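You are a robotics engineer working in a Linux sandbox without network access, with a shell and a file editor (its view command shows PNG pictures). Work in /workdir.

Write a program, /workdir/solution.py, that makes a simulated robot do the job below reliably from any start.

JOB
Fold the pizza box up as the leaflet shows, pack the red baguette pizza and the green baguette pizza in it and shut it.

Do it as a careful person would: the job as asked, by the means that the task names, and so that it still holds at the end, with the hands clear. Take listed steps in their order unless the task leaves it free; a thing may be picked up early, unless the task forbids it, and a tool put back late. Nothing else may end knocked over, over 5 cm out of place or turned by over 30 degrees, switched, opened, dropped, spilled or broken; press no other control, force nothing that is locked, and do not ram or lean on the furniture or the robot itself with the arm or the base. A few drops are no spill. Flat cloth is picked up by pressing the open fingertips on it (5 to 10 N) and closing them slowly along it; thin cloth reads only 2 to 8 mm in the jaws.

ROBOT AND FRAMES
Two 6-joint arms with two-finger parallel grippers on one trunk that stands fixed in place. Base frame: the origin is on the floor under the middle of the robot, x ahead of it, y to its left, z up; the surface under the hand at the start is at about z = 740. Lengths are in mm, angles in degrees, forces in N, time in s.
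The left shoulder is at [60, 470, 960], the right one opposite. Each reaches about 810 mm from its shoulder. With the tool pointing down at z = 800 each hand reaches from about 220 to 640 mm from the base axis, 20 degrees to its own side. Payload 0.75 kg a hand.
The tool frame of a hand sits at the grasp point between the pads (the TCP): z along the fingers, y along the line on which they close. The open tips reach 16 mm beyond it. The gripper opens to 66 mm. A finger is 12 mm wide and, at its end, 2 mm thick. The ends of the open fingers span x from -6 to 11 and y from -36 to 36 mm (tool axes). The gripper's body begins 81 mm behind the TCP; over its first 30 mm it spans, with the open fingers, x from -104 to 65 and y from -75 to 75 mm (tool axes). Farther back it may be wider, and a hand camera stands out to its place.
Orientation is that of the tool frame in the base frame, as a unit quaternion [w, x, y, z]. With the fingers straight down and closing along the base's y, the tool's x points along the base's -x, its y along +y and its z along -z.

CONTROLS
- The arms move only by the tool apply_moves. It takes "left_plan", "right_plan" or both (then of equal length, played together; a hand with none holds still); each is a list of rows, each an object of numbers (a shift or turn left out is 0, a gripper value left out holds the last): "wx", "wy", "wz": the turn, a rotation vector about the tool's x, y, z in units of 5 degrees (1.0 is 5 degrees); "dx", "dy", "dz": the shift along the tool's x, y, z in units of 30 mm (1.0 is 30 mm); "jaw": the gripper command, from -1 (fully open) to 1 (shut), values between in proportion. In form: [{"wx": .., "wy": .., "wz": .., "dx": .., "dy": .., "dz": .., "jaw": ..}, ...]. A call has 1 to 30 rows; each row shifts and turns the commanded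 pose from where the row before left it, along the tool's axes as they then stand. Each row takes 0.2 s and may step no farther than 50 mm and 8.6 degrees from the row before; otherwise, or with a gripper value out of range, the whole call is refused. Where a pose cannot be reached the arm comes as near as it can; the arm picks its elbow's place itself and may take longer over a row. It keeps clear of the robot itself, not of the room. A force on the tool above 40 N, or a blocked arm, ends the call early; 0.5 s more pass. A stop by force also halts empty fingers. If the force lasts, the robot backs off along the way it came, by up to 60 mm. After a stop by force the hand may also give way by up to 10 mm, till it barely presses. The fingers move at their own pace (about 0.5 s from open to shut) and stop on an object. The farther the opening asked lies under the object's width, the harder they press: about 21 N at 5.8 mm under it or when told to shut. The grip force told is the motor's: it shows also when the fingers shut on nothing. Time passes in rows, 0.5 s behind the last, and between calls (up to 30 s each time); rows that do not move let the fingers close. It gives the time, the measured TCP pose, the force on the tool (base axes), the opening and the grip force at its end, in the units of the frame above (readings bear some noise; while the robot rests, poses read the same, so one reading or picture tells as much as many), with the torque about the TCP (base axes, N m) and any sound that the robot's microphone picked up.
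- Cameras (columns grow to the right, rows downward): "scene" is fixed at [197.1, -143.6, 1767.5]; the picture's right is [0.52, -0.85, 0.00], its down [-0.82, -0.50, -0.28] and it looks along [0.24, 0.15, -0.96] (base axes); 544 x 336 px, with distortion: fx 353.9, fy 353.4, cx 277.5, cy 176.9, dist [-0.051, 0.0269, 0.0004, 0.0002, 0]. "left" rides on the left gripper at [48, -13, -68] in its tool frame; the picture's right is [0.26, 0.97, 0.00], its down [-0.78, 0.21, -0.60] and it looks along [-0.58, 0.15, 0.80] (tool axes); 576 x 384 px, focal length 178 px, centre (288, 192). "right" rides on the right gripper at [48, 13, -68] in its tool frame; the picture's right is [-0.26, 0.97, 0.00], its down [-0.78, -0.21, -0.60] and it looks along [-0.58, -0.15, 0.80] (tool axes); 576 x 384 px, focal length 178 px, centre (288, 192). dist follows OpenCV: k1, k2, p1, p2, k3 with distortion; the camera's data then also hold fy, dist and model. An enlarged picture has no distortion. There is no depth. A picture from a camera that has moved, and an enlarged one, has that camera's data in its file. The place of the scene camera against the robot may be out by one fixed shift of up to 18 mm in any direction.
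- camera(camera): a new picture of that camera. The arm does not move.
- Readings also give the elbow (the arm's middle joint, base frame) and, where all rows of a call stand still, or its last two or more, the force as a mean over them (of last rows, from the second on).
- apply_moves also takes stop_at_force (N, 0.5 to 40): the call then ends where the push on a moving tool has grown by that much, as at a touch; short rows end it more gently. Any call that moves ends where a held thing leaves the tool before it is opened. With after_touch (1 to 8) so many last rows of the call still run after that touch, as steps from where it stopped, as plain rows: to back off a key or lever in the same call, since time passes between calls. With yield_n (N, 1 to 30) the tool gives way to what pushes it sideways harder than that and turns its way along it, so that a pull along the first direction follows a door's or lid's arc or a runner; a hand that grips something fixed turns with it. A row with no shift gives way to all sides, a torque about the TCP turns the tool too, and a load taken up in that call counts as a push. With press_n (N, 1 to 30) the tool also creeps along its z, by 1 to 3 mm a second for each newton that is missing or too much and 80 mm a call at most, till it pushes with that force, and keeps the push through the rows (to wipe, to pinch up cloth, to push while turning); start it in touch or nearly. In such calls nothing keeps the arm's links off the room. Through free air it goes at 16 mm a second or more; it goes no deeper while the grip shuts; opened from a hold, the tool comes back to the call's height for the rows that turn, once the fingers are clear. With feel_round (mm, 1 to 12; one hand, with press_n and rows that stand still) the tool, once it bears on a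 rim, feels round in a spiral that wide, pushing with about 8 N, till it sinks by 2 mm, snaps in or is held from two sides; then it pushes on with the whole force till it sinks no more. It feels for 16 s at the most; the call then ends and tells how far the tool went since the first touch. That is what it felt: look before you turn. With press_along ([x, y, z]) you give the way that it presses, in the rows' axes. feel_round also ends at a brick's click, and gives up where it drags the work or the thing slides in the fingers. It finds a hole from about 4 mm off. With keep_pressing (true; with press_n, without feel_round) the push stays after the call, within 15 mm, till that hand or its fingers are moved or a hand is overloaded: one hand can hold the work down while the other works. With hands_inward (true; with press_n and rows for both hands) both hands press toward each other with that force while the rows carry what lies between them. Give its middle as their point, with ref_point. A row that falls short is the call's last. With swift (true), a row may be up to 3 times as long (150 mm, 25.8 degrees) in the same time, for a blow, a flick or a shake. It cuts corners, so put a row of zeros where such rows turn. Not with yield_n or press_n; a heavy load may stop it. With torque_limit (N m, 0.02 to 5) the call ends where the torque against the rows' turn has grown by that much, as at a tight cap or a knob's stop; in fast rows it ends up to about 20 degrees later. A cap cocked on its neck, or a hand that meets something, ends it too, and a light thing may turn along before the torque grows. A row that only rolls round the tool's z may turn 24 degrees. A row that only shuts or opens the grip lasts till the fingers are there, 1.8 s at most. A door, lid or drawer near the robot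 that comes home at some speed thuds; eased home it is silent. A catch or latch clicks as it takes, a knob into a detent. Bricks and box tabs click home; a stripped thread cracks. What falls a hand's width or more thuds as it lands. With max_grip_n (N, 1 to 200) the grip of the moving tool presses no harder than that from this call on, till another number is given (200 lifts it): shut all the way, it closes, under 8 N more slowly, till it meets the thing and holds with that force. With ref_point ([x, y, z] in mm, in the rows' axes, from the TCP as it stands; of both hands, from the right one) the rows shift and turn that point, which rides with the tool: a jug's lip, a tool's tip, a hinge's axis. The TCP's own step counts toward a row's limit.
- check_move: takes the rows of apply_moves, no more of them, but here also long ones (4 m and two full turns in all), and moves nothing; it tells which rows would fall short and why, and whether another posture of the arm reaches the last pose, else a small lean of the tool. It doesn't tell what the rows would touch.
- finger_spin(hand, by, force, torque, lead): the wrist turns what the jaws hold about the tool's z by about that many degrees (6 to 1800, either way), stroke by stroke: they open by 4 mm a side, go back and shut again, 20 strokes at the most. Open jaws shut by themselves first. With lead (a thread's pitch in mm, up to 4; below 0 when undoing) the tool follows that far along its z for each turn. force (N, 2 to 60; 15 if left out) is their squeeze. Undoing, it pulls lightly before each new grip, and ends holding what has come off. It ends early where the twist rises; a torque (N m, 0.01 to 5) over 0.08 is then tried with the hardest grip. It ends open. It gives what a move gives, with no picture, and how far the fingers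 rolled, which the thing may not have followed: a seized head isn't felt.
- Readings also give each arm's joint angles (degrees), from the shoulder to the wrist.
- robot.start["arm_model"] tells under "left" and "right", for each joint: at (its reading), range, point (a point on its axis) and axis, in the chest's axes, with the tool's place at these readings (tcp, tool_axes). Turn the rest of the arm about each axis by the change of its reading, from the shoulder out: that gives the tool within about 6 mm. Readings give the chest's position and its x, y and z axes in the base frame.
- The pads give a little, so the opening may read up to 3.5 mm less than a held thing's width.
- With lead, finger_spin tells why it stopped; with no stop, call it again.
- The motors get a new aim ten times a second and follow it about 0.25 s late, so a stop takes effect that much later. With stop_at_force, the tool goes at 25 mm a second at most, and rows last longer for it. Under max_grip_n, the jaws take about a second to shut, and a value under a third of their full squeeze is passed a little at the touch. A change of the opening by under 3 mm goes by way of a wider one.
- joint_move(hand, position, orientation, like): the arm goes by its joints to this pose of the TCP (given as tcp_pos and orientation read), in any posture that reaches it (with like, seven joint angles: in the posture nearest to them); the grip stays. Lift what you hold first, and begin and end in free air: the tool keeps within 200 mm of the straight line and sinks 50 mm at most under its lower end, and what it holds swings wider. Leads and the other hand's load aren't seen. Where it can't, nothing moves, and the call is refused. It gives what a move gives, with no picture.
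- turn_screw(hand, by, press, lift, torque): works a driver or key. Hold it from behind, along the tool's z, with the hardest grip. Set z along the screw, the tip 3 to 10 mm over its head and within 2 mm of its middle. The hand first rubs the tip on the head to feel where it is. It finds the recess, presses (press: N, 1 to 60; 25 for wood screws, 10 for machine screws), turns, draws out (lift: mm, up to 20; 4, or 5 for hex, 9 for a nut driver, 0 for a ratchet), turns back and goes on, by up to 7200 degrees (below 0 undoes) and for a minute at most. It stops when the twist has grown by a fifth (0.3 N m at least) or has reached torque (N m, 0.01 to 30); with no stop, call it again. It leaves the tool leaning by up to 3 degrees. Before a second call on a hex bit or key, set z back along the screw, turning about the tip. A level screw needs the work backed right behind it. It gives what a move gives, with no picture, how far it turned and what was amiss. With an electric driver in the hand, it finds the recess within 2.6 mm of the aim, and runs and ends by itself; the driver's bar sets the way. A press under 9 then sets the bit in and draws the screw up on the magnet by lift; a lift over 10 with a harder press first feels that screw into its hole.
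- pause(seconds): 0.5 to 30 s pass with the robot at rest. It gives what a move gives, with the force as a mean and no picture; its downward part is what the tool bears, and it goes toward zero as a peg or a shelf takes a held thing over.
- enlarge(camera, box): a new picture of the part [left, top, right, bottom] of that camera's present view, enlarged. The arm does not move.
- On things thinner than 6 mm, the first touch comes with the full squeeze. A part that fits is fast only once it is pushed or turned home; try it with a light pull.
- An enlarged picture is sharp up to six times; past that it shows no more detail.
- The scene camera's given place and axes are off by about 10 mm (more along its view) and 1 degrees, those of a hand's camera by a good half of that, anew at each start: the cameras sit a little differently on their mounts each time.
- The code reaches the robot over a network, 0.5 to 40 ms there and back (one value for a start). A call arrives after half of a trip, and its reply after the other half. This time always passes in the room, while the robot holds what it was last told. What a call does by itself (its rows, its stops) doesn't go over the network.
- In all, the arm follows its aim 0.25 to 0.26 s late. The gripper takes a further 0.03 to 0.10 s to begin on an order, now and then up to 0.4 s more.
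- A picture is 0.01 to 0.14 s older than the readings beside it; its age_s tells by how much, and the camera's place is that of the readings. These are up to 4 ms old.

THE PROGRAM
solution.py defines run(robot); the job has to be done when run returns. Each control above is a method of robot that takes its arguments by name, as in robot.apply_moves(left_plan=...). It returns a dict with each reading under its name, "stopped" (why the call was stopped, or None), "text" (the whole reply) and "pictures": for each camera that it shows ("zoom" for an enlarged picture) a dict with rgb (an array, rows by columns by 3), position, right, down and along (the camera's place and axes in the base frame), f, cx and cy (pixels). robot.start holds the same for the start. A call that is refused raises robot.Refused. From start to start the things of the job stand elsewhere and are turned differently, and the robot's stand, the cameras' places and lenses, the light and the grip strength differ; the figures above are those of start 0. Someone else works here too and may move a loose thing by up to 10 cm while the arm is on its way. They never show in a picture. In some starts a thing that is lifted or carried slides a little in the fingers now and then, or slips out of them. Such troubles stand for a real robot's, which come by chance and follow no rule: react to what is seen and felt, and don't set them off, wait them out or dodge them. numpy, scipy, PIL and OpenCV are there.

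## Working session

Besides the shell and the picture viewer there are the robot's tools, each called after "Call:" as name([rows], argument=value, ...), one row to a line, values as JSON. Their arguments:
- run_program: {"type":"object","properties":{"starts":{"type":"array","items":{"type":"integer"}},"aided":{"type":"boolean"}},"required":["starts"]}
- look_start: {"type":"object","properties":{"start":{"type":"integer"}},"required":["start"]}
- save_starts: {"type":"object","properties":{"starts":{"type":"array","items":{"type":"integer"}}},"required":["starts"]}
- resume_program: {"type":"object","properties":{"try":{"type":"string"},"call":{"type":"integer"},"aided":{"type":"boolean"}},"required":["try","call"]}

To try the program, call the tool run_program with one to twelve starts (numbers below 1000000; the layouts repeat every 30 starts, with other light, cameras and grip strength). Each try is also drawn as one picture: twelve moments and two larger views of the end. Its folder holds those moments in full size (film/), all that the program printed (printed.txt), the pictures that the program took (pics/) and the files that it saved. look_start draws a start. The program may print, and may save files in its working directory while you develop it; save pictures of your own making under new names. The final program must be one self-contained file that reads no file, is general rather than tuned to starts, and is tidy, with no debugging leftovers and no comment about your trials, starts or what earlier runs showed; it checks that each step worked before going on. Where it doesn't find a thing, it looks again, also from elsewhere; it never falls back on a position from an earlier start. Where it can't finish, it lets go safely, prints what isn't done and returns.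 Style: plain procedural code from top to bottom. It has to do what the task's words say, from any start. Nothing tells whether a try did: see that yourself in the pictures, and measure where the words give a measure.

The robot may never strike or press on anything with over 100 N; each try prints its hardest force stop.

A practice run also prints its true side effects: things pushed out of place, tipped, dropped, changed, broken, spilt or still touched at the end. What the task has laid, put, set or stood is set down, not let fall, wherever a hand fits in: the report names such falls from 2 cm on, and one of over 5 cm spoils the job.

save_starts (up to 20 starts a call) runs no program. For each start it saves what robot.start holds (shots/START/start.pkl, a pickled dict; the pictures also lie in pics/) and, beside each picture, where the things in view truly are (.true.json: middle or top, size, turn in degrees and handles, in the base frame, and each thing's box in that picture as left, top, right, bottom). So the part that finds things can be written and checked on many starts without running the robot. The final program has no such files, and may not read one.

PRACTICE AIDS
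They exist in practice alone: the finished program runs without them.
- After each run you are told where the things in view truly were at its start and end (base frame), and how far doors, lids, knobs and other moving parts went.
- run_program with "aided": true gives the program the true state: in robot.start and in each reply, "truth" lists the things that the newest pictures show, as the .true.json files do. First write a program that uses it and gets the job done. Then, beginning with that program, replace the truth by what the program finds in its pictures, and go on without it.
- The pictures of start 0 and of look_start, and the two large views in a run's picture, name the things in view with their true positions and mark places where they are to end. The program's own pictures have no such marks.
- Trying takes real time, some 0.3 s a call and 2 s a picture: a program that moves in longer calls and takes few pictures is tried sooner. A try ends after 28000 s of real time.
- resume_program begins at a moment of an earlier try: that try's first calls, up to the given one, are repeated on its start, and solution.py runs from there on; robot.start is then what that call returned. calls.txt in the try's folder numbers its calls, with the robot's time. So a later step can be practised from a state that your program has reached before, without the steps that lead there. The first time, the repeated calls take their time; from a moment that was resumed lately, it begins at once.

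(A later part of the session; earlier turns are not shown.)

```bash
cd /workdir && cat w/core.py
```

```text
from itertools import product

import cv2
import numpy as np
from scipy.optimize import least_squares
from scipy.spatial.distance import cdist
from scipy.spatial.transform import Rotation

HANDS = ('left', 'right')
SIGN = {'left': -1.0, 'right': 1.0}
TABLE = 740.0
CARD = 2.8
S = {}      # the robot, its last reply and what is known of the things
ARM = {}    # for each hand: calibration, wanted joint angles, last command


class Trouble(Exception):
    """A step that cannot be finished."""


# ---------------------------------------------------------------- geometry

def vec(*x):
    return np.array(x, float)


UP = vec(0, 0, 1)


def unit(v):
    return np.asarray(v, float) / np.linalg.norm(v)


def sin(deg):
    return np.sin(np.radians(deg))


def cos(deg):
    return np.cos(np.radians(deg))


def rot_x(a):
    c, s = cos(a), sin(a)
    return np.array([[1, 0, 0], [0, c, -s], [0, s, c]])


def rot_y(a):
    c, s = cos(a), sin(a)
    return np.array([[c, 0, s], [0, 1, 0], [-s, 0, c]])


def rot_z(a):
    c, s = cos(a), sin(a)
    return np.array([[c, -s, 0], [s, c, 0], [0, 0, 1]])


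def turn(w):
    """The matrix of a rotation vector in degrees."""
    return cv2.Rodrigues(np.radians(np.asarray(w, float)))[0]


def turn_of(R):
    return np.degrees(Rotation.from_matrix(R).as_rotvec())


def axes(z, y):
    """Tool axes with the fingers along z, closing as nearly along y as they can."""
    z = unit(z)
    y = unit(y - z * np.dot(y, z))
    return np.c_[np.cross(y, z), y, z]


def between(a, b, t):
    return a[0] + (b[0] - a[0]) * t, a[1] @ turn(turn_of(a[1].T @ b[1]) * t)


# ---------------------------------------------------------------- arm model

LIMITS = np.array([[-175, 175], [-104, 70], [2, 178], [-175, 175], [-105, 126], [-175, 175]], float)
DEADBAND = vec(0.25, 0.56, 0.47, 0.15, 0.12, 0.38)     # degrees lost to friction
STIFFNESS = vec(79, 246, 240, 54, 86, 17)              # N m / rad
HAND_LENGTH = 199.7


def shoulder(h):
    return vec(60, -470 * SIGN[h], 960)


def chain(root, q):
    """TCP, tool axes, elbow and wrist for six joint angles."""
    upper = rot_z(q[0]) @ rot_y(q[1])
    elbow = root + upper @ vec(60, 0, 300)
    fore = upper @ rot_y(q[2])
    wrist = elbow + fore[:, 2] * 300
    R = fore @ rot_z(q[3]) @ rot_y(q[4]) @ rot_z(q[5])
    return wrist + R[:, 2] * HAND_LENGTH, R, elbow, wrist


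def solve_chain(root, pose, near):
    """Joint angles for a pose and the margin to the nearest limit (negative: out of reach)."""
    d = pose[0] - pose[1][:, 2] * HAND_LENGTH - root
    r, far, upper = np.hypot(d[0], d[1]), np.linalg.norm(d), np.hypot(60, 300)
    bend = np.arccos(np.clip((far ** 2 - upper ** 2 - 300 ** 2) / (600 * upper), -1, 1))
    crank = np.arctan2(60, 300)
    lift = np.arctan2(r, d[2]) - np.arctan2(300 * np.sin(bend), upper + 300 * np.cos(bend)) - crank
    arm = np.degrees([np.arctan2(d[1], d[0]), lift, bend + crank])
    M = (rot_z(arm[0]) @ rot_y(arm[1] + arm[2])).T @ pose[1]
    options = [np.r_[arm, np.degrees([np.arctan2(s * M[1, 2], s * M[0, 2]), s * np.arccos(np.clip(M[2, 2], -1, 1)),
                                      np.arctan2(s * M[2, 1], -s * M[2, 0])])] for s in (1, -1)]
    room = lambda q: np.minimum(q - LIMITS[:, 0], LIMITS[:, 1] - q)
    q = min(options, key=lambda q: np.abs(q - near).sum() + 20 * np.maximum(8 - room(q)[3:], 0).sum())
    return q, min(room(q).min(), upper + 300 - far)


def pose_of(h, q):
    return chain(ARM[h]['root'], q)[:2]


def joints_for(h, pose, near=None):
    return solve_chain(ARM[h]['root'], pose, ARM[h]['q'] if near is None else near)


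def read_pose(h):
    w, x, y, z = S['reply'][h + '_orientation']
    return vec(*S['reply'][h + '_tcp_pos']), Rotation.from_quat([x, y, z, w]).as_matrix()


def read_joints(h):
    j, s = S['reply'][h + '_joint angles'], SIGN[h]
    return vec(s * j[0], j[1], j[3], s * j[4], j[5], s * j[6])


def motor_joints(h):
    """The motors' angles, refined by the pose reading where the wrist allows it."""
    coarse = read_joints(h)
    fine = solve_chain(shoulder(h), read_pose(h), coarse)[0]
    return fine if np.abs(fine - coarse).max() < 1 else coarse


def true_pose(h):
    return pose_of(h, motor_joints(h) + ARM[h]['offset'])


def tip_now(h):
    p, R = true_pose(h)
    return p + R @ ARM[h]['tip']


def force(h):
    return vec(*S['reply'][h + '_ft_force'])


def give(h, q, push):
    """How far the joints give way (degrees) to the arm's weight and to a push of the tip."""
    root = ARM[h]['root']
    p, R, elbow, wrist = chain(root, q)
    fore = rot_z(q[0]) @ rot_y(q[1] + q[2])
    across = rot_z(q[0])[:, 1]
    spin = np.array([UP, across, across, fore[:, 2], fore @ rot_z(q[3])[:, 1], R[:, 2]])
    origin = np.array([root, root, elbow, wrist, wrist, wrist])
    moment = lambda point, f: (np.cross(point - origin, f) * spin).sum(1)
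    sag = moment(wrist + R[:, 2] * 90, -UP) * vec(0, 0.95 / 400, 0.55 / 300, 0.65 / 90, 0.35 / 90, 0)
    return sag - np.degrees(moment(p + R @ ARM[h]['tip'], push) / 1000 / STIFFNESS)


# ---------------------------------------------------------------- motion
# A way is a list of (joint angles, opening in mm or None, push of the tip in N or None).

def command(h, q, push):
    """The pose to command so that the soft arm really gets to q and pushes as asked."""
    a = ARM[h]
    a['lead'] = np.clip(a['lead'] + 4 * (q - a['q']), -DEADBAND, DEADBAND)
    a['q'] = q
    if push is not None:
        a['push'] = np.asarray(push, float)
    return chain(shoulder(h), q - a['offset'] + a['lead'] + a['bias'] - give(h, q, a['push']))[:2]


def rows_for(h, way):
    rows = []
    for q, opening, push in way:
        a, b = ARM[h]['sent'], command(h, q, push)
        ARM[h]['sent'] = b
        shift, w = a[1].T @ (b[0] - a[0]) / 30, turn_of(a[1].T @ b[1]) / 5
        row = dict(zip(('dx', 'dy', 'dz', 'wx', 'wy', 'wz'), map(float, np.r_[shift, w])))
        if opening is not None:
            row['jaw'] = float(np.clip(1 - opening / 33, -1, 1))
        rows.append(row)
    return rows


def go(left=None, right=None, **options):
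    """Plays the ways together."""
    ways = {h: list(w) for h, w in (('left', left), ('right', right)) if w}
    count = max(map(len, ways.values()))
    for way in ways.values():
        way += [(way[-1][0], None, None)] * (count - len(way))
    for i in range(0, count, 30):
        plans = {h + '_plan': rows_for(h, way[i:i + 30]) for h, way in ways.items()}
        S['reply'] = S['robot'].apply_moves(**plans, **options)
        hear()
        if S['reply']['stopped'] or 'short by' in S['reply']['text']:
            for h in HANDS:
                ARM[h].update(sent=read_pose(h), q=motor_joints(h) + ARM[h]['offset'], push=np.zeros(3))
            raise Trouble(f"the arm stopped: {S['reply']['stopped'] or 'it fell short'}")


def hear():
    pass


def swing(h, *stops, opening=None):
    """A way through the stops that is straight in joint space."""
    way = []
    for q0, q1 in zip((ARM[h]['q'],) + stops, stops):
        n = int(np.abs(q1 - q0).max() / 9) + 1
        while True:
            qs = np.linspace(q0, q1, n + 1)
            poses = [pose_of(h, q) for q in qs]
            if all(np.linalg.norm(a[0] - b[0]) < 32 and np.linalg.norm(turn_of(a[1].T @ b[1])) < 6
                   for a, b in zip(poses, poses[1:])):
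                break
            n += 1 + n // 8
        way += [(q, opening, None) for q in qs[1:]]
    return way


def line(h, pose, opening=None, push=None, rows=1, after=None):
    """A straight way to the pose, over which the push changes evenly. It may go on from the end of another way."""
    q, _, old = after[-1] if after else (ARM[h]['q'], None, ARM[h]['push'])
    new = old if push is None else np.asarray(push, float)
    start, way = pose_of(h, q), list(after or [])
    size = max(np.linalg.norm(pose[0] - start[0]) / 28, np.linalg.norm(turn_of(start[1].T @ pose[1])) / 5.5,
               np.linalg.norm(new - old) / 9)
    n = max(rows, int(np.ceil(size)))
    for k in range(1, n + 1):
        q, margin = joints_for(h, between(start, pose, k / n), q)
        if margin < 0:
            raise Trouble(f'the {h} hand cannot reach {np.round(pose[0])}')
        way.append((q, opening, old + (new - old) * k / n))
    return way


def wanted(h):
    return pose_of(h, ARM[h]['q'])


def move(h, *poses, opening=None, push=None, rows=1, **options):
    way = None
    for pose in poses:
        way = line(h, pose, opening, push, rows, way)
    go(**{h: way}, **options)


def shift(h, by, **how):
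    p, R = wanted(h)
    move(h, (p + by, R), **how)


def at_tip(h, point, R):
    return point - R @ ARM[h]['tip'], R


def trim(h):
    """Learns what is left of the tracking error, in free air."""
    a = ARM[h]
    a['bias'] = np.clip(a['bias'] + a['q'] - a['offset'] - motor_joints(h), -1.5, 1.5)


def anchor(h):
    """Makes the robot's commanded pose known, by a joint move to where the hand is."""
    pose, q, s = read_pose(h), motor_joints(h), SIGN[h]
    x, y, z, w = Rotation.from_matrix(pose[1]).as_quat()
    S['reply'] = S['robot'].joint_move(hand=h, position=pose[0].tolist(), orientation=[float(v) for v in (w, x, y, z)],
                                       like=[float(v) for v in (s * q[0], q[1], 0, q[2], s * q[3], q[4], s * q[5])])
    ARM[h].update(sent=pose, q=q + ARM[h]['offset'], lead=np.zeros(6), push=np.zeros(3))


def begin(robot):
    S.update(robot=robot, reply=robot.start, fold=dict.fromkeys(PANELS, 0.0), things=np.zeros((0, 4)))
    for h in HANDS:
        ARM[h] = dict(root=shoulder(h), offset=np.zeros(6), bias=np.zeros(6), extra=np.zeros(3), tip=vec(1, 0, 16))
    for h in HANDS:
        anchor(h)


def park_joints(h):
    return joints_for(h, (vec(330, -430 * SIGN[h], 1000), axes(-UP, vec(0, 1, 0))), np.zeros(6))[0]


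# ---------------------------------------------------------------- the blank
# Box frame: u across the blank, v along it toward the lid, z up from the table.

HALF_OUTLINE = [
    (0, -207), (34, -207), (34, -209.8), (68, -209.8), (68, -207), (86, -207), (89, -156.6), (89, -150),
    (92.3, -150), (92.3, -96), (95.2, -96), (95.2, -153), (133, -153), (143, -133), (143, -93.3), (144.7, -93.3),
    (144.7, 93.3), (143, 93.3), (143, 133), (133, 153), (95.2, 153), (95.2, 96), (92, 96), (92, 149.7),
    (87.2, 149.7), (87.2, 156), (98, 159), (106, 165), (114, 174), (123, 188), (132.8, 206), (132.8, 309.5),
    (87.2, 327), (87.2, 333), (83, 333.5), (71, 378.5), (0, 378.5)]
SLOT = [(32, -92.3), (32, -87.5), (69, -87.5), (69, -92.3), (32, -92.3)]


def blank_edges():
    """Points on the flat blank's edges, their outward normals, and whether they border a narrow cut."""
    points, normals, narrow = [], [], []
    for polygon in (HALF_OUTLINE, SLOT):
        for a, b in zip(np.array(polygon, float), np.array(polygon[1:], float)):
            length = np.linalg.norm(b - a)
            t = (b - a) / length
            for s in np.arange(4, length - 3, 6):
                for side in (1, -1):
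                    points.append((side * (a + t * s)[0], (a + t * s)[1], CARD))
                    normals.append((side * t[1], -t[0], 0))
                    narrow.append(polygon is SLOT or (a[0] == b[0] and 91 < a[0] < 96))
    return np.array(points), np.array(normals), np.array(narrow)


def box_point(u, v, z):
    return S['box'][0] + S['box'][1] @ vec(u, v, z)


def box_dir(u, v, z):
    return S['box'][1] @ vec(u, v, z)


def in_box(point):
    return (point - S['box'][0]) @ S['box'][1]


def box_pose(x):
    return vec(x[0], x[1], TABLE), rot_z(x[2])


def box_numbers():
    return vec(*S['box'][0][:2], np.degrees(np.arctan2(S['box'][1][1, 0], S['box'][1][0, 0])))


# ---------------------------------------------------------------- pictures

def picture(camera):
    """A new picture, with the place of its camera as well as it is known."""
    reply = S['robot'].camera(camera=camera)
    seen(reply)
    pic = dict(reply['pictures'][camera])
    pic['smooth'] = cv2.GaussianBlur(pic['rgb'].astype(np.float32), (0, 0), 0.7)
    u, _, vt = np.linalg.svd(np.array([pic['right'], pic['down'], pic['along']], float).T)
    pic['eye'] = vec(*pic['position']), u @ vt
    if camera in HANDS:
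        pic['hand'], pic['joints'] = camera, motor_joints(camera)
        p, R = read_pose(camera)
        mount = ARM[camera].setdefault('mount', (R.T @ (pic['eye'][0] - p), R.T @ pic['eye'][1]))
        pic['eye'] = ride(true_pose(camera), mount)
    return pic


def seen(reply):
    pass


def ride(a, b):
    """The pose b, given in the frame a."""
    return a[0] + a[1] @ b[0], a[1] @ b[1]


def inverse(a):
    return -a[1].T @ a[0], a[1].T


def nudged(a, x):
    return a[0] + x[:3], turn(x[3:6]) @ a[1]


def project(pic, eye, points):
    """Pixels of the points and their depths."""
    q = (points - eye[0]) @ eye[1]
    depth = np.maximum(q[:, 2], 1e-3)
    x, y = q[:, 0] / depth, q[:, 1] / depth
    if pic.get('dist') is not None:
        k1, k2, p1, p2, k3 = pic['dist']
        r2 = np.minimum(x * x + y * y, 1.5)
        g = 1 + k1 * r2 + k2 * r2 ** 2 + k3 * r2 ** 3
        x, y = x * g + 2 * p1 * x * y + p2 * (r2 + 2 * x * x), y * g + p1 * (r2 + 2 * y * y) + 2 * p2 * x * y
    return np.c_[pic['f'] * x + pic['cx'] - 0.5, pic.get('fy', pic['f']) * y + pic['cy'] - 0.5], q[:, 2]


MAP_X, MAP_Y, MAP_STEP = 100.0, -700.0, 4.0


def from_above(pic, z=TABLE):
    """The picture laid out on a level plane: rows along x, columns along y. Black where nothing is seen."""
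    x, y = np.meshgrid(np.arange(MAP_X, 860, MAP_STEP), np.arange(MAP_Y, 860, MAP_STEP), indexing='ij')
    uv, depth = project(pic, pic['eye'], np.c_[x.ravel(), y.ravel(), np.full(x.size, z)])
    uv[depth < 20] = -99
    uv = np.clip(uv, -99, 9999).reshape(*x.shape, 2).astype(np.float32)
    return cv2.remap(pic['smooth'], uv[..., 0], uv[..., 1], cv2.INTER_LINEAR)


def spot_blank(pic):
    """Rough x, y and turn of the flat blank, and how well it matches (1 at best)."""
    top = from_above(pic)
    bright = top.max(2) > 70
    paleness = top[..., 2] / np.maximum(top[..., 0], 1)
    card = np.where(bright, np.clip((paleness - 0.83) / 0.08, -1, 1), 0).astype(np.float32)
    card = np.pad(card, 100)
    outline = np.array(HALF_OUTLINE + [(-u, v) for u, v in HALF_OUTLINE[::-1]])
    best = (-1, None)
    for yaw in range(-60, 61, 3):
        inside = np.zeros((221, 221), np.uint8)
        cv2.fillPoly(inside, [np.int32(np.round(outline @ rot_z(yaw)[:2, :2].T / MAP_STEP + 110))[:, ::-1]], 1)
        disc = cv2.getStructuringElement(cv2.MORPH_ELLIPSE, (13, 13))
        rim = inside - cv2.erode(inside, disc)
        template = (0.3 * inside + rim - (cv2.dilate(inside, disc) - inside)).astype(np.float32)
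        match = cv2.matchTemplate(card, template, cv2.TM_CCORR) / np.abs(template).sum()
        i, j = np.unravel_index(match.argmax(), match.shape)
        if match[i, j] > best[0]:
            best = match[i, j], vec(MAP_X + (i + 10) * MAP_STEP, MAP_Y + (j + 10) * MAP_STEP, yaw)
    return best[1], best[0]


def find_edges(pic, eye, points, normals, radius):
    """Looks across each model edge for the step from card to something darker."""
    uv, depth = project(pic, eye, points)
    along = project(pic, eye, points + np.cross(normals, UP))[0] - uv
    across = np.c_[along[:, 1], -along[:, 0]]
    across /= np.linalg.norm(across, axis=1)[:, None] + 1e-9
    scale = (across * (project(pic, eye, points + normals)[0] - uv)).sum(1)
    across *= np.sign(scale)[:, None]
    s = np.arange(-radius - 2, radius + 2.01, 0.5)
    grid = np.clip(uv[:, None] + s[None, :, None] * across[:, None], -99, 9999).astype(np.float32)
    colour = cv2.remap(pic['smooth'], grid[..., 0], grid[..., 1], cv2.INTER_LINEAR, borderMode=cv2.BORDER_REPLICATE)
    fall, inner, s = colour[:, 3:-5, 2] - colour[:, 5:-3, 2], colour[:, :-8], s[4:-4]
    score = fall * (inner[..., 2] > 80) * (inner[..., 2] > 0.85 * inner[..., 0]) * (1 - 0.4 * np.abs(s) / radius)
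    k, i = np.arange(len(uv)), score.argmax(1).clip(1, len(s) - 2)
    a, b, c = fall[k, i - 1], fall[k, i], fall[k, i + 1]
    off = s[i] + np.clip(0.25 * (a - c) / np.minimum(a - 2 * b + c, -1e-6), -0.5, 0.5)
    height, width = pic['smooth'].shape[:2]
    found = (depth > 25) & (uv > 3).all(1) & (uv < (width - 4, height - 4)).all(1)
    found &= (score[k, i] > 7) & (np.abs(off) < radius - 0.6)
    return found, uv + across * off[:, None], across, np.abs(scale)


def misfit(pic, eye, match):
    points, pixels, across = match
    return ((project(pic, eye, points)[0] - pixels) * across).sum(1)


def match_blank(pic, box):
    """Fits the camera's pose to the flat blank. Gives that pose in the box frame and the edges that agree."""
    points, normals, narrow = blank_edges()
    start, x = ride(inverse(box), pic['eye']), np.zeros(6)
    for radius in (24, 16, 10, 6, 4, 2.5, 2.5):
        found, pixels, across, scale = find_edges(pic, nudged(start, x), points, normals, radius)
        found &= ~narrow | ((radius < 5) & (scale > 1))
        match = points[found], pixels[found], across[found]
        x = least_squares(lambda x: np.r_[misfit(pic, nudged(start, x), match) * 8 / radius, x[:3] / 20, x[3:] / 5],
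                          x, loss='cauchy').x
    good = np.abs(misfit(pic, nudged(start, x), match)) < 1
    return nudged(start, x), tuple(m[good] for m in match)


# ---------------------------------------------------------------- calibration

def body_corners(pose):
    return np.array([(x, y, -81) for x in (-104, 65) for y in (-75, 75)]) @ pose[1].T + pose[0]


def viewpoints(h, pic, count):
    """Postures, as unlike each other as can be, from which the hand's camera sees much of the blank's edge."""
    rng = np.random.default_rng(0)
    edge = blank_edges()[0][::4] @ S['box'][1].T + S['box'][0]
    options = []
    for _ in range(6000):
        z = rot_z(rng.uniform(0, 360)) @ rot_y(rng.uniform(0, 50)) @ -UP
        pose = (vec(rng.uniform(260, 500), S['box'][0][1] + rng.uniform(-220, 220), rng.uniform(830, 950)),
                axes(z, rot_z(rng.uniform(0, 360))[:, 0]))
        corners, eye = body_corners(pose), ride(pose, ARM[h]['mount'])
        if corners[:, 2].min() < 850 or corners[:, 0].max() > 570 or corners[:, 0].min() < 200 or eye[1][2, 2] > -0.65:
            continue
        q, margin = joints_for(h, pose, np.zeros(6))
        uv, depth = project(pic, eye, edge)
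        free = (depth > 50) & (np.abs(uv[:, 0] - 288) < 280) & (uv[:, 1] > 5)
        free &= (uv[:, 1] < 130) | ((np.abs(uv[:, 0] - 288) < 60) & (uv[:, 1] < 380))
        if margin > 10 and abs(q[3]) < 80 and q[4] > 20 and abs(q[5]) < 150 and free.mean() > 0.3:
            options.append(q)
    weight = vec(2, 1, 1, 1.5, 1.5, 0.6)
    chosen = options[:1]
    while len(chosen) < min(count, len(options)):
        chosen.append(max(options, key=lambda q: min(np.linalg.norm((q - c) * weight) for c in chosen)))
    return sorted(chosen, key=lambda q: q[5] * SIGN[h])


def adjust(pictures):
    """Joint offsets, shoulder places, camera mounts and the blank's pose that explain all the pictures."""
    first = box_numbers()
    spread = np.r_[30, 30, 10, np.tile([1.5] * 3 + [2.5] * 3 + [3] * 3 + [6] * 3 + [0.6] * 3, 2)]

    def parts(x, h):
        y = x[3 + 15 * HANDS.index(h):][:15]
        return y[:6], shoulder(h) + y[6:9], nudged(ARM[h]['mount'], y[9:])

    def errors(x, pic):
        offset, root, mount = parts(x, pic['hand'])
        eye = ride(chain(root, pic['joints'] + offset), mount)
        return misfit(pic, ride(inverse(box_pose(first + x[:3])), eye), pic['match'])

    x = np.zeros(len(spread))
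    for softness in (4, 0.7):
        x = least_squares(lambda x: np.concatenate([errors(x, p) / softness for p in pictures] + [3 * x / spread]),
                          x, loss='soft_l1', x_scale=spread, max_nfev=15).x
    return {h: parts(x, h) for h in HANDS}, first + x[:3], [np.median(np.abs(errors(x, p))) for p in pictures]


def calibrate():
    go(left=swing('left', park_joints('left'), opening=66), right=swing('right', park_joints('right'), opening=66))
    rough, _ = spot_blank(picture('scene'))
    S['box'] = box_pose(rough)
    pictures = []
    for h in HANDS:
        for q in viewpoints(h, picture(h), 9):
            go(**{h: swing(h, q) + [(q, None, None)]})
            pic = picture(h)
            guesses = [box_numbers() + (dx, dy, 0) for dx, dy in ((0, 0), (30, 0), (-30, 0), (0, 30), (0, -30))]
            eye, pic['match'] = max((match_blank(pic, box_pose(g)) for g in guesses), key=lambda t: len(t[1][0]))
            if len(pic['match'][0]) > 70:
                pictures.append(pic)
        go(**{h: swing(h, park_joints(h))})
    arms, box, errors = adjust(pictures)
    print('calibration', [len(p['match'][0]) for p in pictures], np.round(errors, 2), rough, box)
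    S['box'] = box_pose(box)
    for h in HANDS:
        ARM[h]['offset'], ARM[h]['root'], ARM[h]['mount'] = arms[h]
        ARM[h]['q'] = ARM[h]['q'] + ARM[h]['offset']
```

```bash
cd /workdir && cat w/model.py
```

```text
# ---------------------------------------------------------------- the box's panels

def mirrored(half):
    return half + [(-u, v) for u, v in half[::-1]]


def make_panels():
    """For each panel: its parent, the middle of its crease, the way it lies from there, and its flat outline."""
    panels = {
        'base': (None, None, None, mirrored([(91.5, -96.5), (91.5, 96.5)])),
        'front wall': ('base', (0, -96.5), (0, -1), mirrored([(92.3, -150), (92.3, -96.5)])),
        'wall top': ('front wall', (0, -150), (0, -1), mirrored([(89, -156.6), (89, -150)])),
        'inner wall': ('wall top', (0, -156.6), (0, -1), mirrored(HALF_OUTLINE[1:7])),
        'back wall': ('base', (0, 96.5), (0, 1), mirrored([(92, 96.5), (92, 149.7)])),
        'lid': ('back wall', (0, 149.7), (0, 1), mirrored([(87.2, 149.7), (87.2, 333)])),
        'flap': ('lid', (0, 333), (0, 1), mirrored([(83, 333), (71, 378.5)]))}
    side = [(91.5, -93.3), (144.7, -93.3), (144.7, 93.3), (91.5, 93.3)]
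    ear = [(143, 93.3), (143, 133), (133, 153), (95.2, 153), (95.2, 93.3)]
    for s, where in ((-1, 'near'), (1, 'far')):
        panels[where + ' side'] = 'base', (s * 91.5, 0), (s, 0), [(s * u, v) for u, v in side[::s]]
        panels[where + ' wing'] = 'lid', (s * 87.2, 250), (s, 0), [(s * u, v) for u, v in HALF_OUTLINE[25:33][::s]]
        for f, end in ((-1, ' front ear'), (1, ' back ear')):
            panels[where + end] = where + ' side', (s * 119, f * 93.3), (0, f), [(s * u, f * v) for u, v in ear[::s * f]]
    return panels


PANELS = make_panels()


def crease_frame(name, fold=None):
    """At the middle of a crease: x the way the panel would lie unfolded, z out of the parent's inner face."""
    parent, point, out, _ = PANELS[name]
    return ride(panel_pose(parent, fold), (vec(*point, CARD / 2), np.c_[vec(*out, 0), vec(-out[1], out[0], 0), UP]))


def panel_pose(name, fold=None):
    """Where a panel's flat coordinates lie now, or would lie with some folds changed."""
    parent, point, out, _ = PANELS[name]
    if parent is None:
        return S['box']
    R = turn(vec(out[1], -out[0], 0) * {**S['fold'], **(fold or {})}[name])
    point = vec(*point, CARD / 2)
    return ride(panel_pose(parent, fold), (point - R @ point, R))


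def carried(pose, points):
    return np.asarray(points, float) @ pose[1].T + pose[0]


def panel_dots(name, step=10):
    """Points all over a flat panel."""
    outline = np.float32(PANELS[name][3])
    low, high = outline.min(0), outline.max(0)
    us, vs = (np.linspace(a, b, int((b - a) / step) + 2) for a, b in zip(low, high))
    return np.array([(u, v, CARD / 2) for u in us for v in vs if cv2.pointPolygonTest(outline, (u, v), True) > -1])


DOTS = {name: panel_dots(name) for name in PANELS}


# ---------------------------------------------------------------- room to move in
# Hands, arms and obstacles are sets of balls: rows of x, y, z and radius.

FINGER = [(1.5, 1, 11, 5), (1, 5, -4, 10), (-7, 10, -22, 11), (9, 10, -22, 11), (-14, 16, -50, 15), (14, 16, -50, 15)]
PALM = ([(x, y, -86, 14) for x in (-6, 6) for y in (-62, -40, -20, 0, 20, 40, 62)]
        + [(x, y, z, 2) for x in (-17, 17) for y in (-74, 74) for z in (-74, -98)]
        + [(-5, 0, -118, 36), (-80, 0, -120, 26), (-100, 0, -122, 26), (0, 0, -165, 36)])
FINGERS = 2 * len(FINGER)


def balls(h, q, opening):
    p, R, elbow, wrist = chain(ARM[h]['root'], q)
    hand = np.array([(x, s * (opening / 2 + y), z, r) for s in (1, -1) for x, y, z, r in FINGER]
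                    + PALM + [(52, 13 * SIGN[h], -86, 15)])
    hand[:, :3] = carried((p, R), hand[:, :3])
    return np.r_[hand, np.c_[np.linspace(wrist, elbow, 6), np.full(6, 42)]]


def balls_now(h):
    return balls(h, ARM[h]['q'], S['reply'][h + '_opening'])


def other(h):
    return HANDS[1 - HANDS.index(h)]


def gap(a, b):
    return (cdist(a[:, :3], b[:, :3]) - a[:, 3:] - b[:, 3]).min()


def obstacles(without=()):
    """The box, less some panels, and the other things on the table."""
    dots = np.concatenate([carried(panel_pose(name), DOTS[name]) for name in PANELS if name not in without])
    dots = dots[dots[:, 2] > TABLE + 4]
    return np.r_[np.c_[dots, np.full(len(dots), 2)], S['things']]


def room(body, things):
    """How far balls are from the table, the robot's own plinth and the things."""
    x, _, z, r = body.T
    plinth = np.hypot(np.maximum(x - 178, 0), np.maximum(z - 840, 0)) - r
    return min((z - r - TABLE).min(), plinth.min(), gap(body, things))


def rate(h, plan, things):
    """Ease (about 12 at best, under 0 if impossible), swept balls and first joint angles of a plan.

    A plan is a list of (pose, opening). Its fingers are meant to touch, so only the rest of the arm must stay clear."""
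    steps = plan[:1]
    for (a, _), (b, opening) in zip(plan, plan[1:]):
        n = int(max(np.linalg.norm(b[0] - a[0]) / 70, np.linalg.norm(turn_of(a[1].T @ b[1])) / 20)) + 1
        steps += [(between(a, b, k / n), opening) for k in range(1, n + 1)]
    q, ease, swept, qs = vec(0, 0, 90, 0, 60, 0), 12, [], []
    for pose, opening in steps:
        q, margin = joints_for(h, pose, q)
        ease = min(ease, margin, abs(q[4]) - 8, 60 - np.abs(q - qs[-1]).max() if qs else 12)
        if ease < 0:
            return ease - 100, None, None
        qs.append(q)
        swept.append(balls(h, q, opening))
    ease = min(ease, room(np.concatenate([body[FINGERS:] for body in swept]), things) + 2)
    return ease, np.concatenate(swept), qs[0]


def ranked(options, things):
    """Options are (hand, cost, plan, anything). Gives (merit, option, balls, joint angles), the best first."""
    found = []
    for option in options:
        ease, swept, q = rate(option[0], option[2], things)
        if ease > 0:
            found.append((ease - option[1], option, swept, q))
    return sorted(found, key=lambda entry: -entry[0])


def choose(options, things, what):
    found = ranked(options, things)
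    if not found:
        raise Trouble(f'no hand can get at {what}')
    return found[0]


def travel(h, goal, opening):
    """Brings the hand to the goal's joint angles, round the box, the things and the other arm."""
    things, start = np.r_[obstacles(), balls_now(other(h))], ARM[h]['q']
    free = lambda q: min(room(balls(h, q, o), things) for o in (opening, S['reply'][h + '_opening']))

    def raised(q, rise):
        p, R = pose_of(h, q)
        higher, margin = joints_for(h, (p + UP * rise, R), q)
        return [higher] if rise and margin > 2 and np.abs(higher - q).max() < 60 else []

    enough, best = min(25, free(start) - 1, free(goal) - 1), None
    for middle in ([], [park_joints(h)]):
        for rise in (0, 60, 130, 220):
            way = swing(h, *raised(start, rise), *middle, *raised(goal, rise), goal, opening=opening)
            least = min(free(q) for q, _, _ in way)
            if best is None or (best[0] < enough and least > best[0]):
                best = least, way
            if best[0] >= enough:
                break
        if best[0] >= enough:
            break
    if best[0] < min(enough, 5):
        raise Trouble(f'the {h} hand finds no free way')
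    go(**{h: best[1] + [(goal, None, None)]})


def park(*hands):
    for h in hands or sorted(HANDS, key=lambda h: -wanted(h)[0][2]):
        if np.abs(ARM[h]['q'] - park_joints(h)).max() > 1:
            ARM[h]['bias'] = np.zeros(6)
            travel(h, park_joints(h), 66)


def placed(frame, point, R, y=0):
    """The pose with axes R that has the lowest end of the fingers, y from their middle, at a point. All in a frame."""
    R = frame[1] @ R
    tip = vec(1.5 - 5.5 * np.clip(6 * R[2, 0], -1, 1), y, 16)
    return carried(frame, point) - R @ tip, R


def moved(pose, by):
    return pose[0] + by, pose[1]


def jaws_along_x(roll, lean, flip):
    """Fingers down and closing along x (the tool's y is flip * x), leaning about x, then rolled toward -x."""
    return rot_y(-roll) @ rot_x(lean) @ axes(-UP, vec(flip, 0, 0))
```

```bash
cd /workdir && cat w/steps.py
```

```text
# ---------------------------------------------------------------- working with force

def settle_on(h, pose, way_in):
    """Comes to a pose in free air from a short way off, and corrects what the soft arm lacks."""
    move(h, moved(pose, way_in))
    trim(h)
    move(h, pose, rows=2)
    trim(h)


def bear(h, *steps, **options):
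    """Goes through steps of (pose, opening, push, rows), then learns how far the push was out."""
    a, way = ARM[h], None
    for pose, opening, push, rows in steps:
        way = line(h, pose, opening, push + a['extra'], rows, way)
    go(**{h: way}, **options)
    a['extra'] = np.clip(a['extra'] + 0.7 * (push + force(h)), -12, 12)


def follow(h, steps, each=2):
    """Goes through steps of (pose, opening, push), making up for the arm's lag after every few."""
    a = ARM[h]
    for i in range(0, len(steps), each):
        way = None
        for pose, opening, push in steps[i:i + each]:
            way = line(h, pose, opening, push, 2, way)
        go(**{h: way})
        a['bias'] = np.clip(a['bias'] + 0.6 * (a['q'] - a['offset'] - motor_joints(h)), -3, 3)
        watch(h)


def watch(h, tag=''):
    pass


def relax(h):
    """Takes all push off the hand, where it stands."""
    ARM[h]['extra'] = np.zeros(3)
    move(h, true_pose(h), push=np.zeros(3), rows=2)


def holding_options(h):
    for u, v in product((-50, 0, 50), (-60, -20, 20, 60)):
        for lean, heading in [(0, 0)] + list(product((20, 35, 48), range(30, 181, 30))):
            for roll in (0, 90, 180, 270):
                R = rot_z(-SIGN[h] * heading) @ rot_y(lean) @ axes(-UP, rot_z(roll)[:, 1])
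                pose = placed((box_point(u, v, CARD), np.eye(3)), np.zeros(3), R)
                yield h, lean / 25 + np.hypot(u, v) / 100, [(moved(pose, -R[:, 2] * 45), 0), (pose, 0)], None


def hold_for(options, things, what):
    """Picks one of a hand's options and pins the box's base to the table with the other hand, out of its way."""
    holders, best, around = {}, None, obstacles()
    for merit, option, swept, q in ranked(options, things)[:24]:
        if best and best[0] >= merit:
            break
        h = other(option[0])
        if h not in holders:
            holders[h] = [entry for entry in ranked(holding_options(h), around) if gap(entry[2], around) > 0]
        for entry in holders[h]:
            if best and best[0] >= min(merit, entry[0]):
                break
            apart = gap(entry[2][-len(balls_now(h)):], swept)
            total = min(merit, entry[0], apart / 3)
            if apart > 8 and (best is None or total > best[0]):
                best = total, option, q, entry
    if best is None:
        raise Trouble(f'the hands cannot both get at {what}')
    _, option, q, (_, (h, _, plan, _), _, hover) = best
    S['chosen'] = best[0]
    pose = plan[1][0]
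    ARM[h]['tip'] = vec(1.5, 0, 16)
    travel(h, hover, 0)
    settle_on(h, moved(pose, UP * 4), -pose[1][:, 2] * 8)
    bear(h, (pose, None, -UP * 2, 2), (pose, None, -UP * 12, 2))
    bear(h, (pose, None, -UP * 22, 2))
    bear(h, (pose, None, -UP * 22, 1))
    watch(h, 'holds')
    return option, q


def stop_holding(h):
    relax(h)
    shift(h, UP * 6 - wanted(h)[1][:, 2] * 45)


# ---------------------------------------------------------------- creasing with one hand
# One finger pins the card behind the crease. The other grips the panel's cut edge, and the hand rolls back.

LENGTH = {'side': 53.2, 'wing': 45.6, 'flap': 45.5, 'wall': 51.5}
LEVEL = -2.4        # the roll at which one fingertip is on the card and the other on the table


def straddle(frame, lean, flip, roll, opening, back=0, up=0):
    return placed(frame, vec(-back - 2.2, 0, CARD / 2 + up), jaws_along_x(roll, lean, flip), -flip * (opening / 2 + 2.2))


def pinch(frame, lean, flip, roll, out):
    return placed(frame, rot_y(-roll) @ vec(0, 0, out), jaws_along_x(roll, lean, flip))


def crease_options(name, rolls, spots):
    length = LENGTH[name.split()[-1]]
    for h, along, lean, flip, roll in product(HANDS, spots, (0, -15, 15, -28, 28), (1, -1), rolls):
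        frame = ride(crease_frame(name), (vec(0, along, 0), np.eye(3)))
        plan = [(straddle(frame, lean, flip, LEVEL, 64, 4, 60), 64), (straddle(frame, lean, flip, LEVEL, 64, 4), 64),
                (straddle(frame, lean, flip, roll, length + 2, 4), length)]
        if name != 'inner wall':
            plan.append((pinch(frame, lean, flip, roll + 8, 20), 0))
        yield h, abs(lean) / 6 + abs(along) / 40 + (max(rolls) - roll) / 5, plan, (frame, lean, flip, roll)


def land_on_crease(name, rolls=(50, 42), spots=(0, -40, 40)):
    _, (h, _, _, (frame, lean, flip, roll)), _, hover = choose(crease_options(name, rolls, spots), obstacles([name]), name)
    opening = min(65.5, LENGTH[name.split()[-1]] + 11)
    ARM[h]['tip'] = vec(1.5, -flip * 27, 16)
    travel(h, hover, opening)
    pose = straddle(frame, lean, flip, LEVEL, opening, 4)
    settle_on(h, moved(pose, UP * 3), UP * 5)
    bear(h, (pose, None, -UP * 2, 2), (pose, None, -UP * 13, 2))
    watch(h, f'landed {lean} {flip} {roll}')
    return h, frame, lean, flip, roll


def lift_edge(h, frame, lean, flip, roll, length, squeeze):
    """One stroke: grips the edge, rolls it up and lets it spring back."""
    out, opening = frame[1][:, 0], S['reply'][h + '_opening']
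    push = -UP * 25 - out * 0.45 * squeeze
    pose = lambda roll, opening: straddle(frame, lean, flip, roll, opening, 4)
    bear(h, (pose(LEVEL, opening), None, push, 2))
    watch(h, 'press')
    bear(h, (pose(LEVEL, length + 2), 0, push, 8), max_grip_n=squeeze)
    watch(h, 'grip')
    for angle in (8, roll * 0.45, roll * 0.75, roll):
        opening = S['reply'][h + '_opening']
        if opening < length - 16:
            raise Trouble('the edge slipped out of the fingers')
        bear(h, (pose(angle, opening), None, push, 5))
        watch(h, angle)
    opening = S['reply'][h + '_opening']
    if opening < length - 16:
        raise Trouble('the edge slipped out of the fingers')
    opening = min(65.5, length + 9)
    bear(h, (pose(roll, opening), opening, -UP * 12, 2), (pose(LEVEL, opening), None, -UP * 12, 1), max_grip_n=200)
    watch(h, 'back')


def spring_back(angle):
    """Where a crease comes to rest after being bent to an angle."""
    return max(0.0, 0.55 * (angle - 12))


def crease(name, angle):
    """Folds a panel over to the angle, so that it springs back only part of the way."""
    length, rest = LENGTH[name.split()[-1]], S['fold'][name]
    h, frame, lean, flip, roll = land_on_crease(name)
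    while rest < 28:
        lift_edge(h, frame, lean, flip, roll, length, 20 if rest < 12 else 13)
        rest = spring_back(rest + roll)
    relax(h)
    opening, depth = S['reply'][h + '_opening'], length * sin(rest) - 2
    frame = moved(frame, (wanted(h)[0] - straddle(frame, lean, flip, LEVEL, opening)[0]) * vec(1, 1, 0))
    ARM[h]['tip'] = vec(1.5, 0, 16)

    def fork(a, lower):
        opening = depth * cos(a) / sin(a) + 2
        point = vec(length * cos(a) - opening / 2, 0, length * sin(a) - depth - lower)
        return placed(frame, point, jaws_along_x(0, lean, flip)), opening

    for a, lower in ((rest, -1), (max(rest, 42), 1), (max(rest, 55), 3)):
        pose, opening = fork(a, lower)
        move(h, pose, opening=opening, rows=2)
        watch(h, a)
    for _ in range(7):
        move(h, true_pose(h), opening=0, push=-UP * 4, rows=4, max_grip_n=32)
        watch(h, 'shut')
        if S['reply'][h + '_opening'] < 4.5:
            break
    pose = lambda roll, out: pinch(frame, lean, flip, roll, out)
    relax(h)
    drift = wanted(h)[0] - pose(0, 0)[0]
    frame, out = moved(frame, drift * vec(1, 1, 0)), drift[2]
    top = min(angle - 82, roll + 8)
    for part in (0.5, 1):
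        move(h, pose(top * (part - 0.25), out), pose(top * part, out), push=-UP * 4)
        watch(h, top * part)
    S['fold'][name] = rest = spring_back(angle)
    move(h, pose(top / 2, out), pose(0, out), pose(-12, out), push=np.zeros(3))
    move(h, pose(-12, out), opening=40, rows=3, max_grip_n=200)
    move(h, pose(-12, 75))


def lift_front_edge():
    """Leaves the inner wall's edge off the table, so that a finger can get under it."""
    h, frame, lean, flip, roll = land_on_crease('inner wall', (38, 31), (0, -20, 20, -50, 50))
    lift_edge(h, frame, lean, flip, roll, LENGTH['wall'], 20)
    S['fold']['inner wall'] = spring_back(roll)
    relax(h)
    shift(h, UP * 75)


# ---------------------------------------------------------------- moving the box

def drag_options(goal):
    for h, name, along, lean, flip in product(HANDS, ('near side', 'far side'), (0, -45, 45), (0, -20, 20, -38, 38), (1, -1)):
        rest = S['fold'][name]
        for tilt in {rest, max(rest, 84)} if rest > 55 else ():
            frame = ride(crease_frame(name), (vec(0, along, 0), np.eye(3)))
            grip = pinch(frame, lean, flip, tilt - 90, 16)
            there = ride(goal, ride(inverse(S['box']), grip))
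            plan = [(moved(grip, -grip[1][:, 2] * 60), 40), (grip, 40), (there, 0), (moved(there, -there[1][:, 2] * 60), 40)]
            yield h, abs(lean) / 10 + abs(along) / 40 + (tilt - rest) / 10, plan, None


def drag(goal):
    """Takes the box by a standing side and slides it to a new place."""
    _, (h, _, plan, _), _, hover = choose(drag_options(goal), S['things'], 'a side of the box')
    above, grip, there, away = (pose for pose, _ in plan)
    ARM[h]['tip'] = vec(1.5, 0, 16)
    travel(h, hover, 40)
    settle_on(h, grip, (above[0] - grip[0]) * 0.8)
    move(h, grip, opening=0, rows=3)
    size = max(np.linalg.norm(there[0] - grip[0]) / 10, np.linalg.norm(turn_of(grip[1].T @ there[1])) / 2)
    move(h, moved(grip, UP * 4), moved(there, UP * 4), rows=2 + int(size / 2))
    trim(h)
    move(h, there, rows=2)
    move(h, there, opening=30, rows=2)
    move(h, away)
    S['box'] = goal


# ---------------------------------------------------------------- ears

EAR_PATH = [(42, -32), (42, -20), (42, -6), (40, 11), (32, 28), (18, 40), (1, 44), (-17, 42), (-31, 31), (-38, 18), (-39, 8)]


def ear_steps(name, lean, slant, flip):
    """The outer fingertip sweeps the ear round, low down, so that the side hardly gives way."""
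    side = PANELS[name][0]
    out, inward = box_dir(*PANELS[name][2], 0), -box_dir(*PANELS[side][2], 0)
    tool = axes(-(UP * cos(slant) + inward * sin(slant)) * cos(lean) - out * sin(lean),
                (inward * cos(slant) - UP * sin(slant)) * flip)
    corner = box_point(PANELS[side][1][0], PANELS[name][1][1], 19), np.eye(3)
    steps = []
    for (x, n), (x0, n0) in zip(EAR_PATH, EAR_PATH[:1] + EAR_PATH):
        push = 3 * unit(out * (x - x0) + inward * (n - n0)) if n > -10 else np.zeros(3)
        steps.append((placed(corner, out * x + inward * n, tool, -flip * 31), 62, push))
    return steps


def ear_options(name):
    for h, lean, slant, flip in product(HANDS, (10, 22, 32, 42), (-14, -7, 0, 7), (1, -1)):
        steps = ear_steps(name, lean, slant, flip)
        plan = [(moved(steps[0][0], UP * 55), 62)] + [step[:2] for step in steps[::2]]
        yield h, abs(lean - 25) / 10 + abs(slant + 11) / 4, plan + [(moved(steps[-1][0], UP * 65), 62)], steps


def fold_ear(name):
    (h, _, plan, steps), hover = hold_for(ear_options(name), obstacles(), name)
    ARM[h]['tip'] = vec(1.5, 0, 16)
    travel(h, hover, 62)
    settle_on(h, steps[0][0], UP * 45)
    follow(h, steps[1:])
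    move(h, steps[-4][0], moved(steps[-5][0], UP * 65), push=np.zeros(3), rows=3)
    S['fold'][name] = 80
    stop_holding(other(h))


# ---------------------------------------------------------------- the front wall

def raising_steps(along, slant, lean, flip):
    """The lower finger slides under the lifted edge and swings the front panels up."""
    frame = ride(crease_frame('front wall'), (vec(0, along, 0), np.eye(3)))
    tool = jaws_along_x(-slant, lean, flip)
    pose = lambda x, z: placed(frame, vec(x, 0, z), tool, flip * 33)
    steps = [(pose(x, 1), 66, -frame[1][:, 0] * push) for x, push in ((119, 0), (108, 0), (98, 2))]
    for a in range(8, 100, 11):
        steps.append((pose(90 * cos(a), 90 * sin(a)), 66, frame[1] @ vec(-sin(a), 0, cos(a)) * min(4.5, a / 6)))
    return steps + [(pose(90 * cos(a), 90 * sin(a)), 66, np.zeros(3)) for a in (75, 58, 42)] + [(pose(115, 75), 66, np.zeros(3))]


def raising_options():
    for along, slant, lean, flip in product((0, -30, 30), (32, 42), (0, -20, 20), (1, -1)):
        steps = raising_steps(along, slant, lean, flip)
        plan = [(moved(steps[0][0], UP * 50), 66)] + [step[:2] for step in steps[::3]]
        yield 'right', abs(lean) / 10 + abs(along) / 30 + (slant - 32) / 10, plan, steps


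def raise_front():
    (h, _, _, steps), hover = hold_for(raising_options(), obstacles(FRONT), 'the front wall')
    ARM[h]['tip'] = vec(1.5, 0, 16)
    travel(h, hover, 66)
    settle_on(h, moved(steps[0][0], UP * 2), UP * 6)
    follow(h, steps)
    S['fold']['front wall'] = 42
    stop_holding(other(h))


FRONT = ('front wall', 'wall top', 'inner wall')


def wall_steps(along, lean, flip):
    """The inner finger pushes the panels up, over and down. The outer one stays in front of the wall."""
    frame = ride(crease_frame('front wall'), (vec(0, along, 0), np.eye(3)))
    pose = lambda point, slant, opening: placed(frame, point, jaws_along_x(-slant, lean, flip), -flip * opening / 2)
    steps = [(pose(vec(108, 0, 52), 32, 0), 0, np.zeros(3))]
    for a in (40, 55, 70, 85):
        steps.append((pose(vec(90 * cos(a), 0, 90 * sin(a)), 32, 0), 0, frame[1] @ vec(-sin(a), 0, cos(a)) * (a - 40) / 12))
    for a in (15, 30, 45, 60, 75, 90, 105, 120, 135, 150, 165):
        slant = np.interp(a, (90, 150), (30, 0))
        point = vec(0, 0, 53.5) + rot_y(-a / 2) @ vec(0, 0, 6.6) + rot_y(-a) @ vec(2, 0, 38)
        opening = min(66, (np.interp(a, (70, 95), (12, 2)) - point[0]) / cos(slant))
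        push = frame[1] @ vec(-max(cos(a), 0), 0, -sin(a)) * min(9, 5 + a / 10)
        steps.append((pose(point, slant, opening), opening, push))
    return steps + [(pose(vec(-8, 0, 15), 0, 9.4), 0, np.zeros(3))]


def wall_options():
    for h, along, lean, flip in product(HANDS, (0, -25, 25), (0, -15, 15, -30, 30), (1, -1)):
        steps = wall_steps(along, lean, flip)
        plan = [(moved(steps[0][0], UP * 20), 0)] + [step[:2] for step in steps[::2]]
        yield h, abs(lean) / 10 + abs(along) / 15, plan, steps


def fold_front():
    (h, _, _, steps), hover = hold_for(wall_options(), obstacles(FRONT), 'the front wall')
    ARM[h]['tip'] = vec(1.5, 0, 16)
    travel(h, hover, 0)
    settle_on(h, steps[0][0], UP * 5)
    follow(h, steps[1:], each=1)
    move(h, wanted(h), rows=3)
    watch(h, 'squeezed')
    move(h, wanted(h), opening=30, rows=3)
    shift(h, UP * 70, rows=5)
    S['fold'].update(dict.fromkeys(FRONT + ('near side', 'far side'), 90))
    stop_holding(other(h))
```

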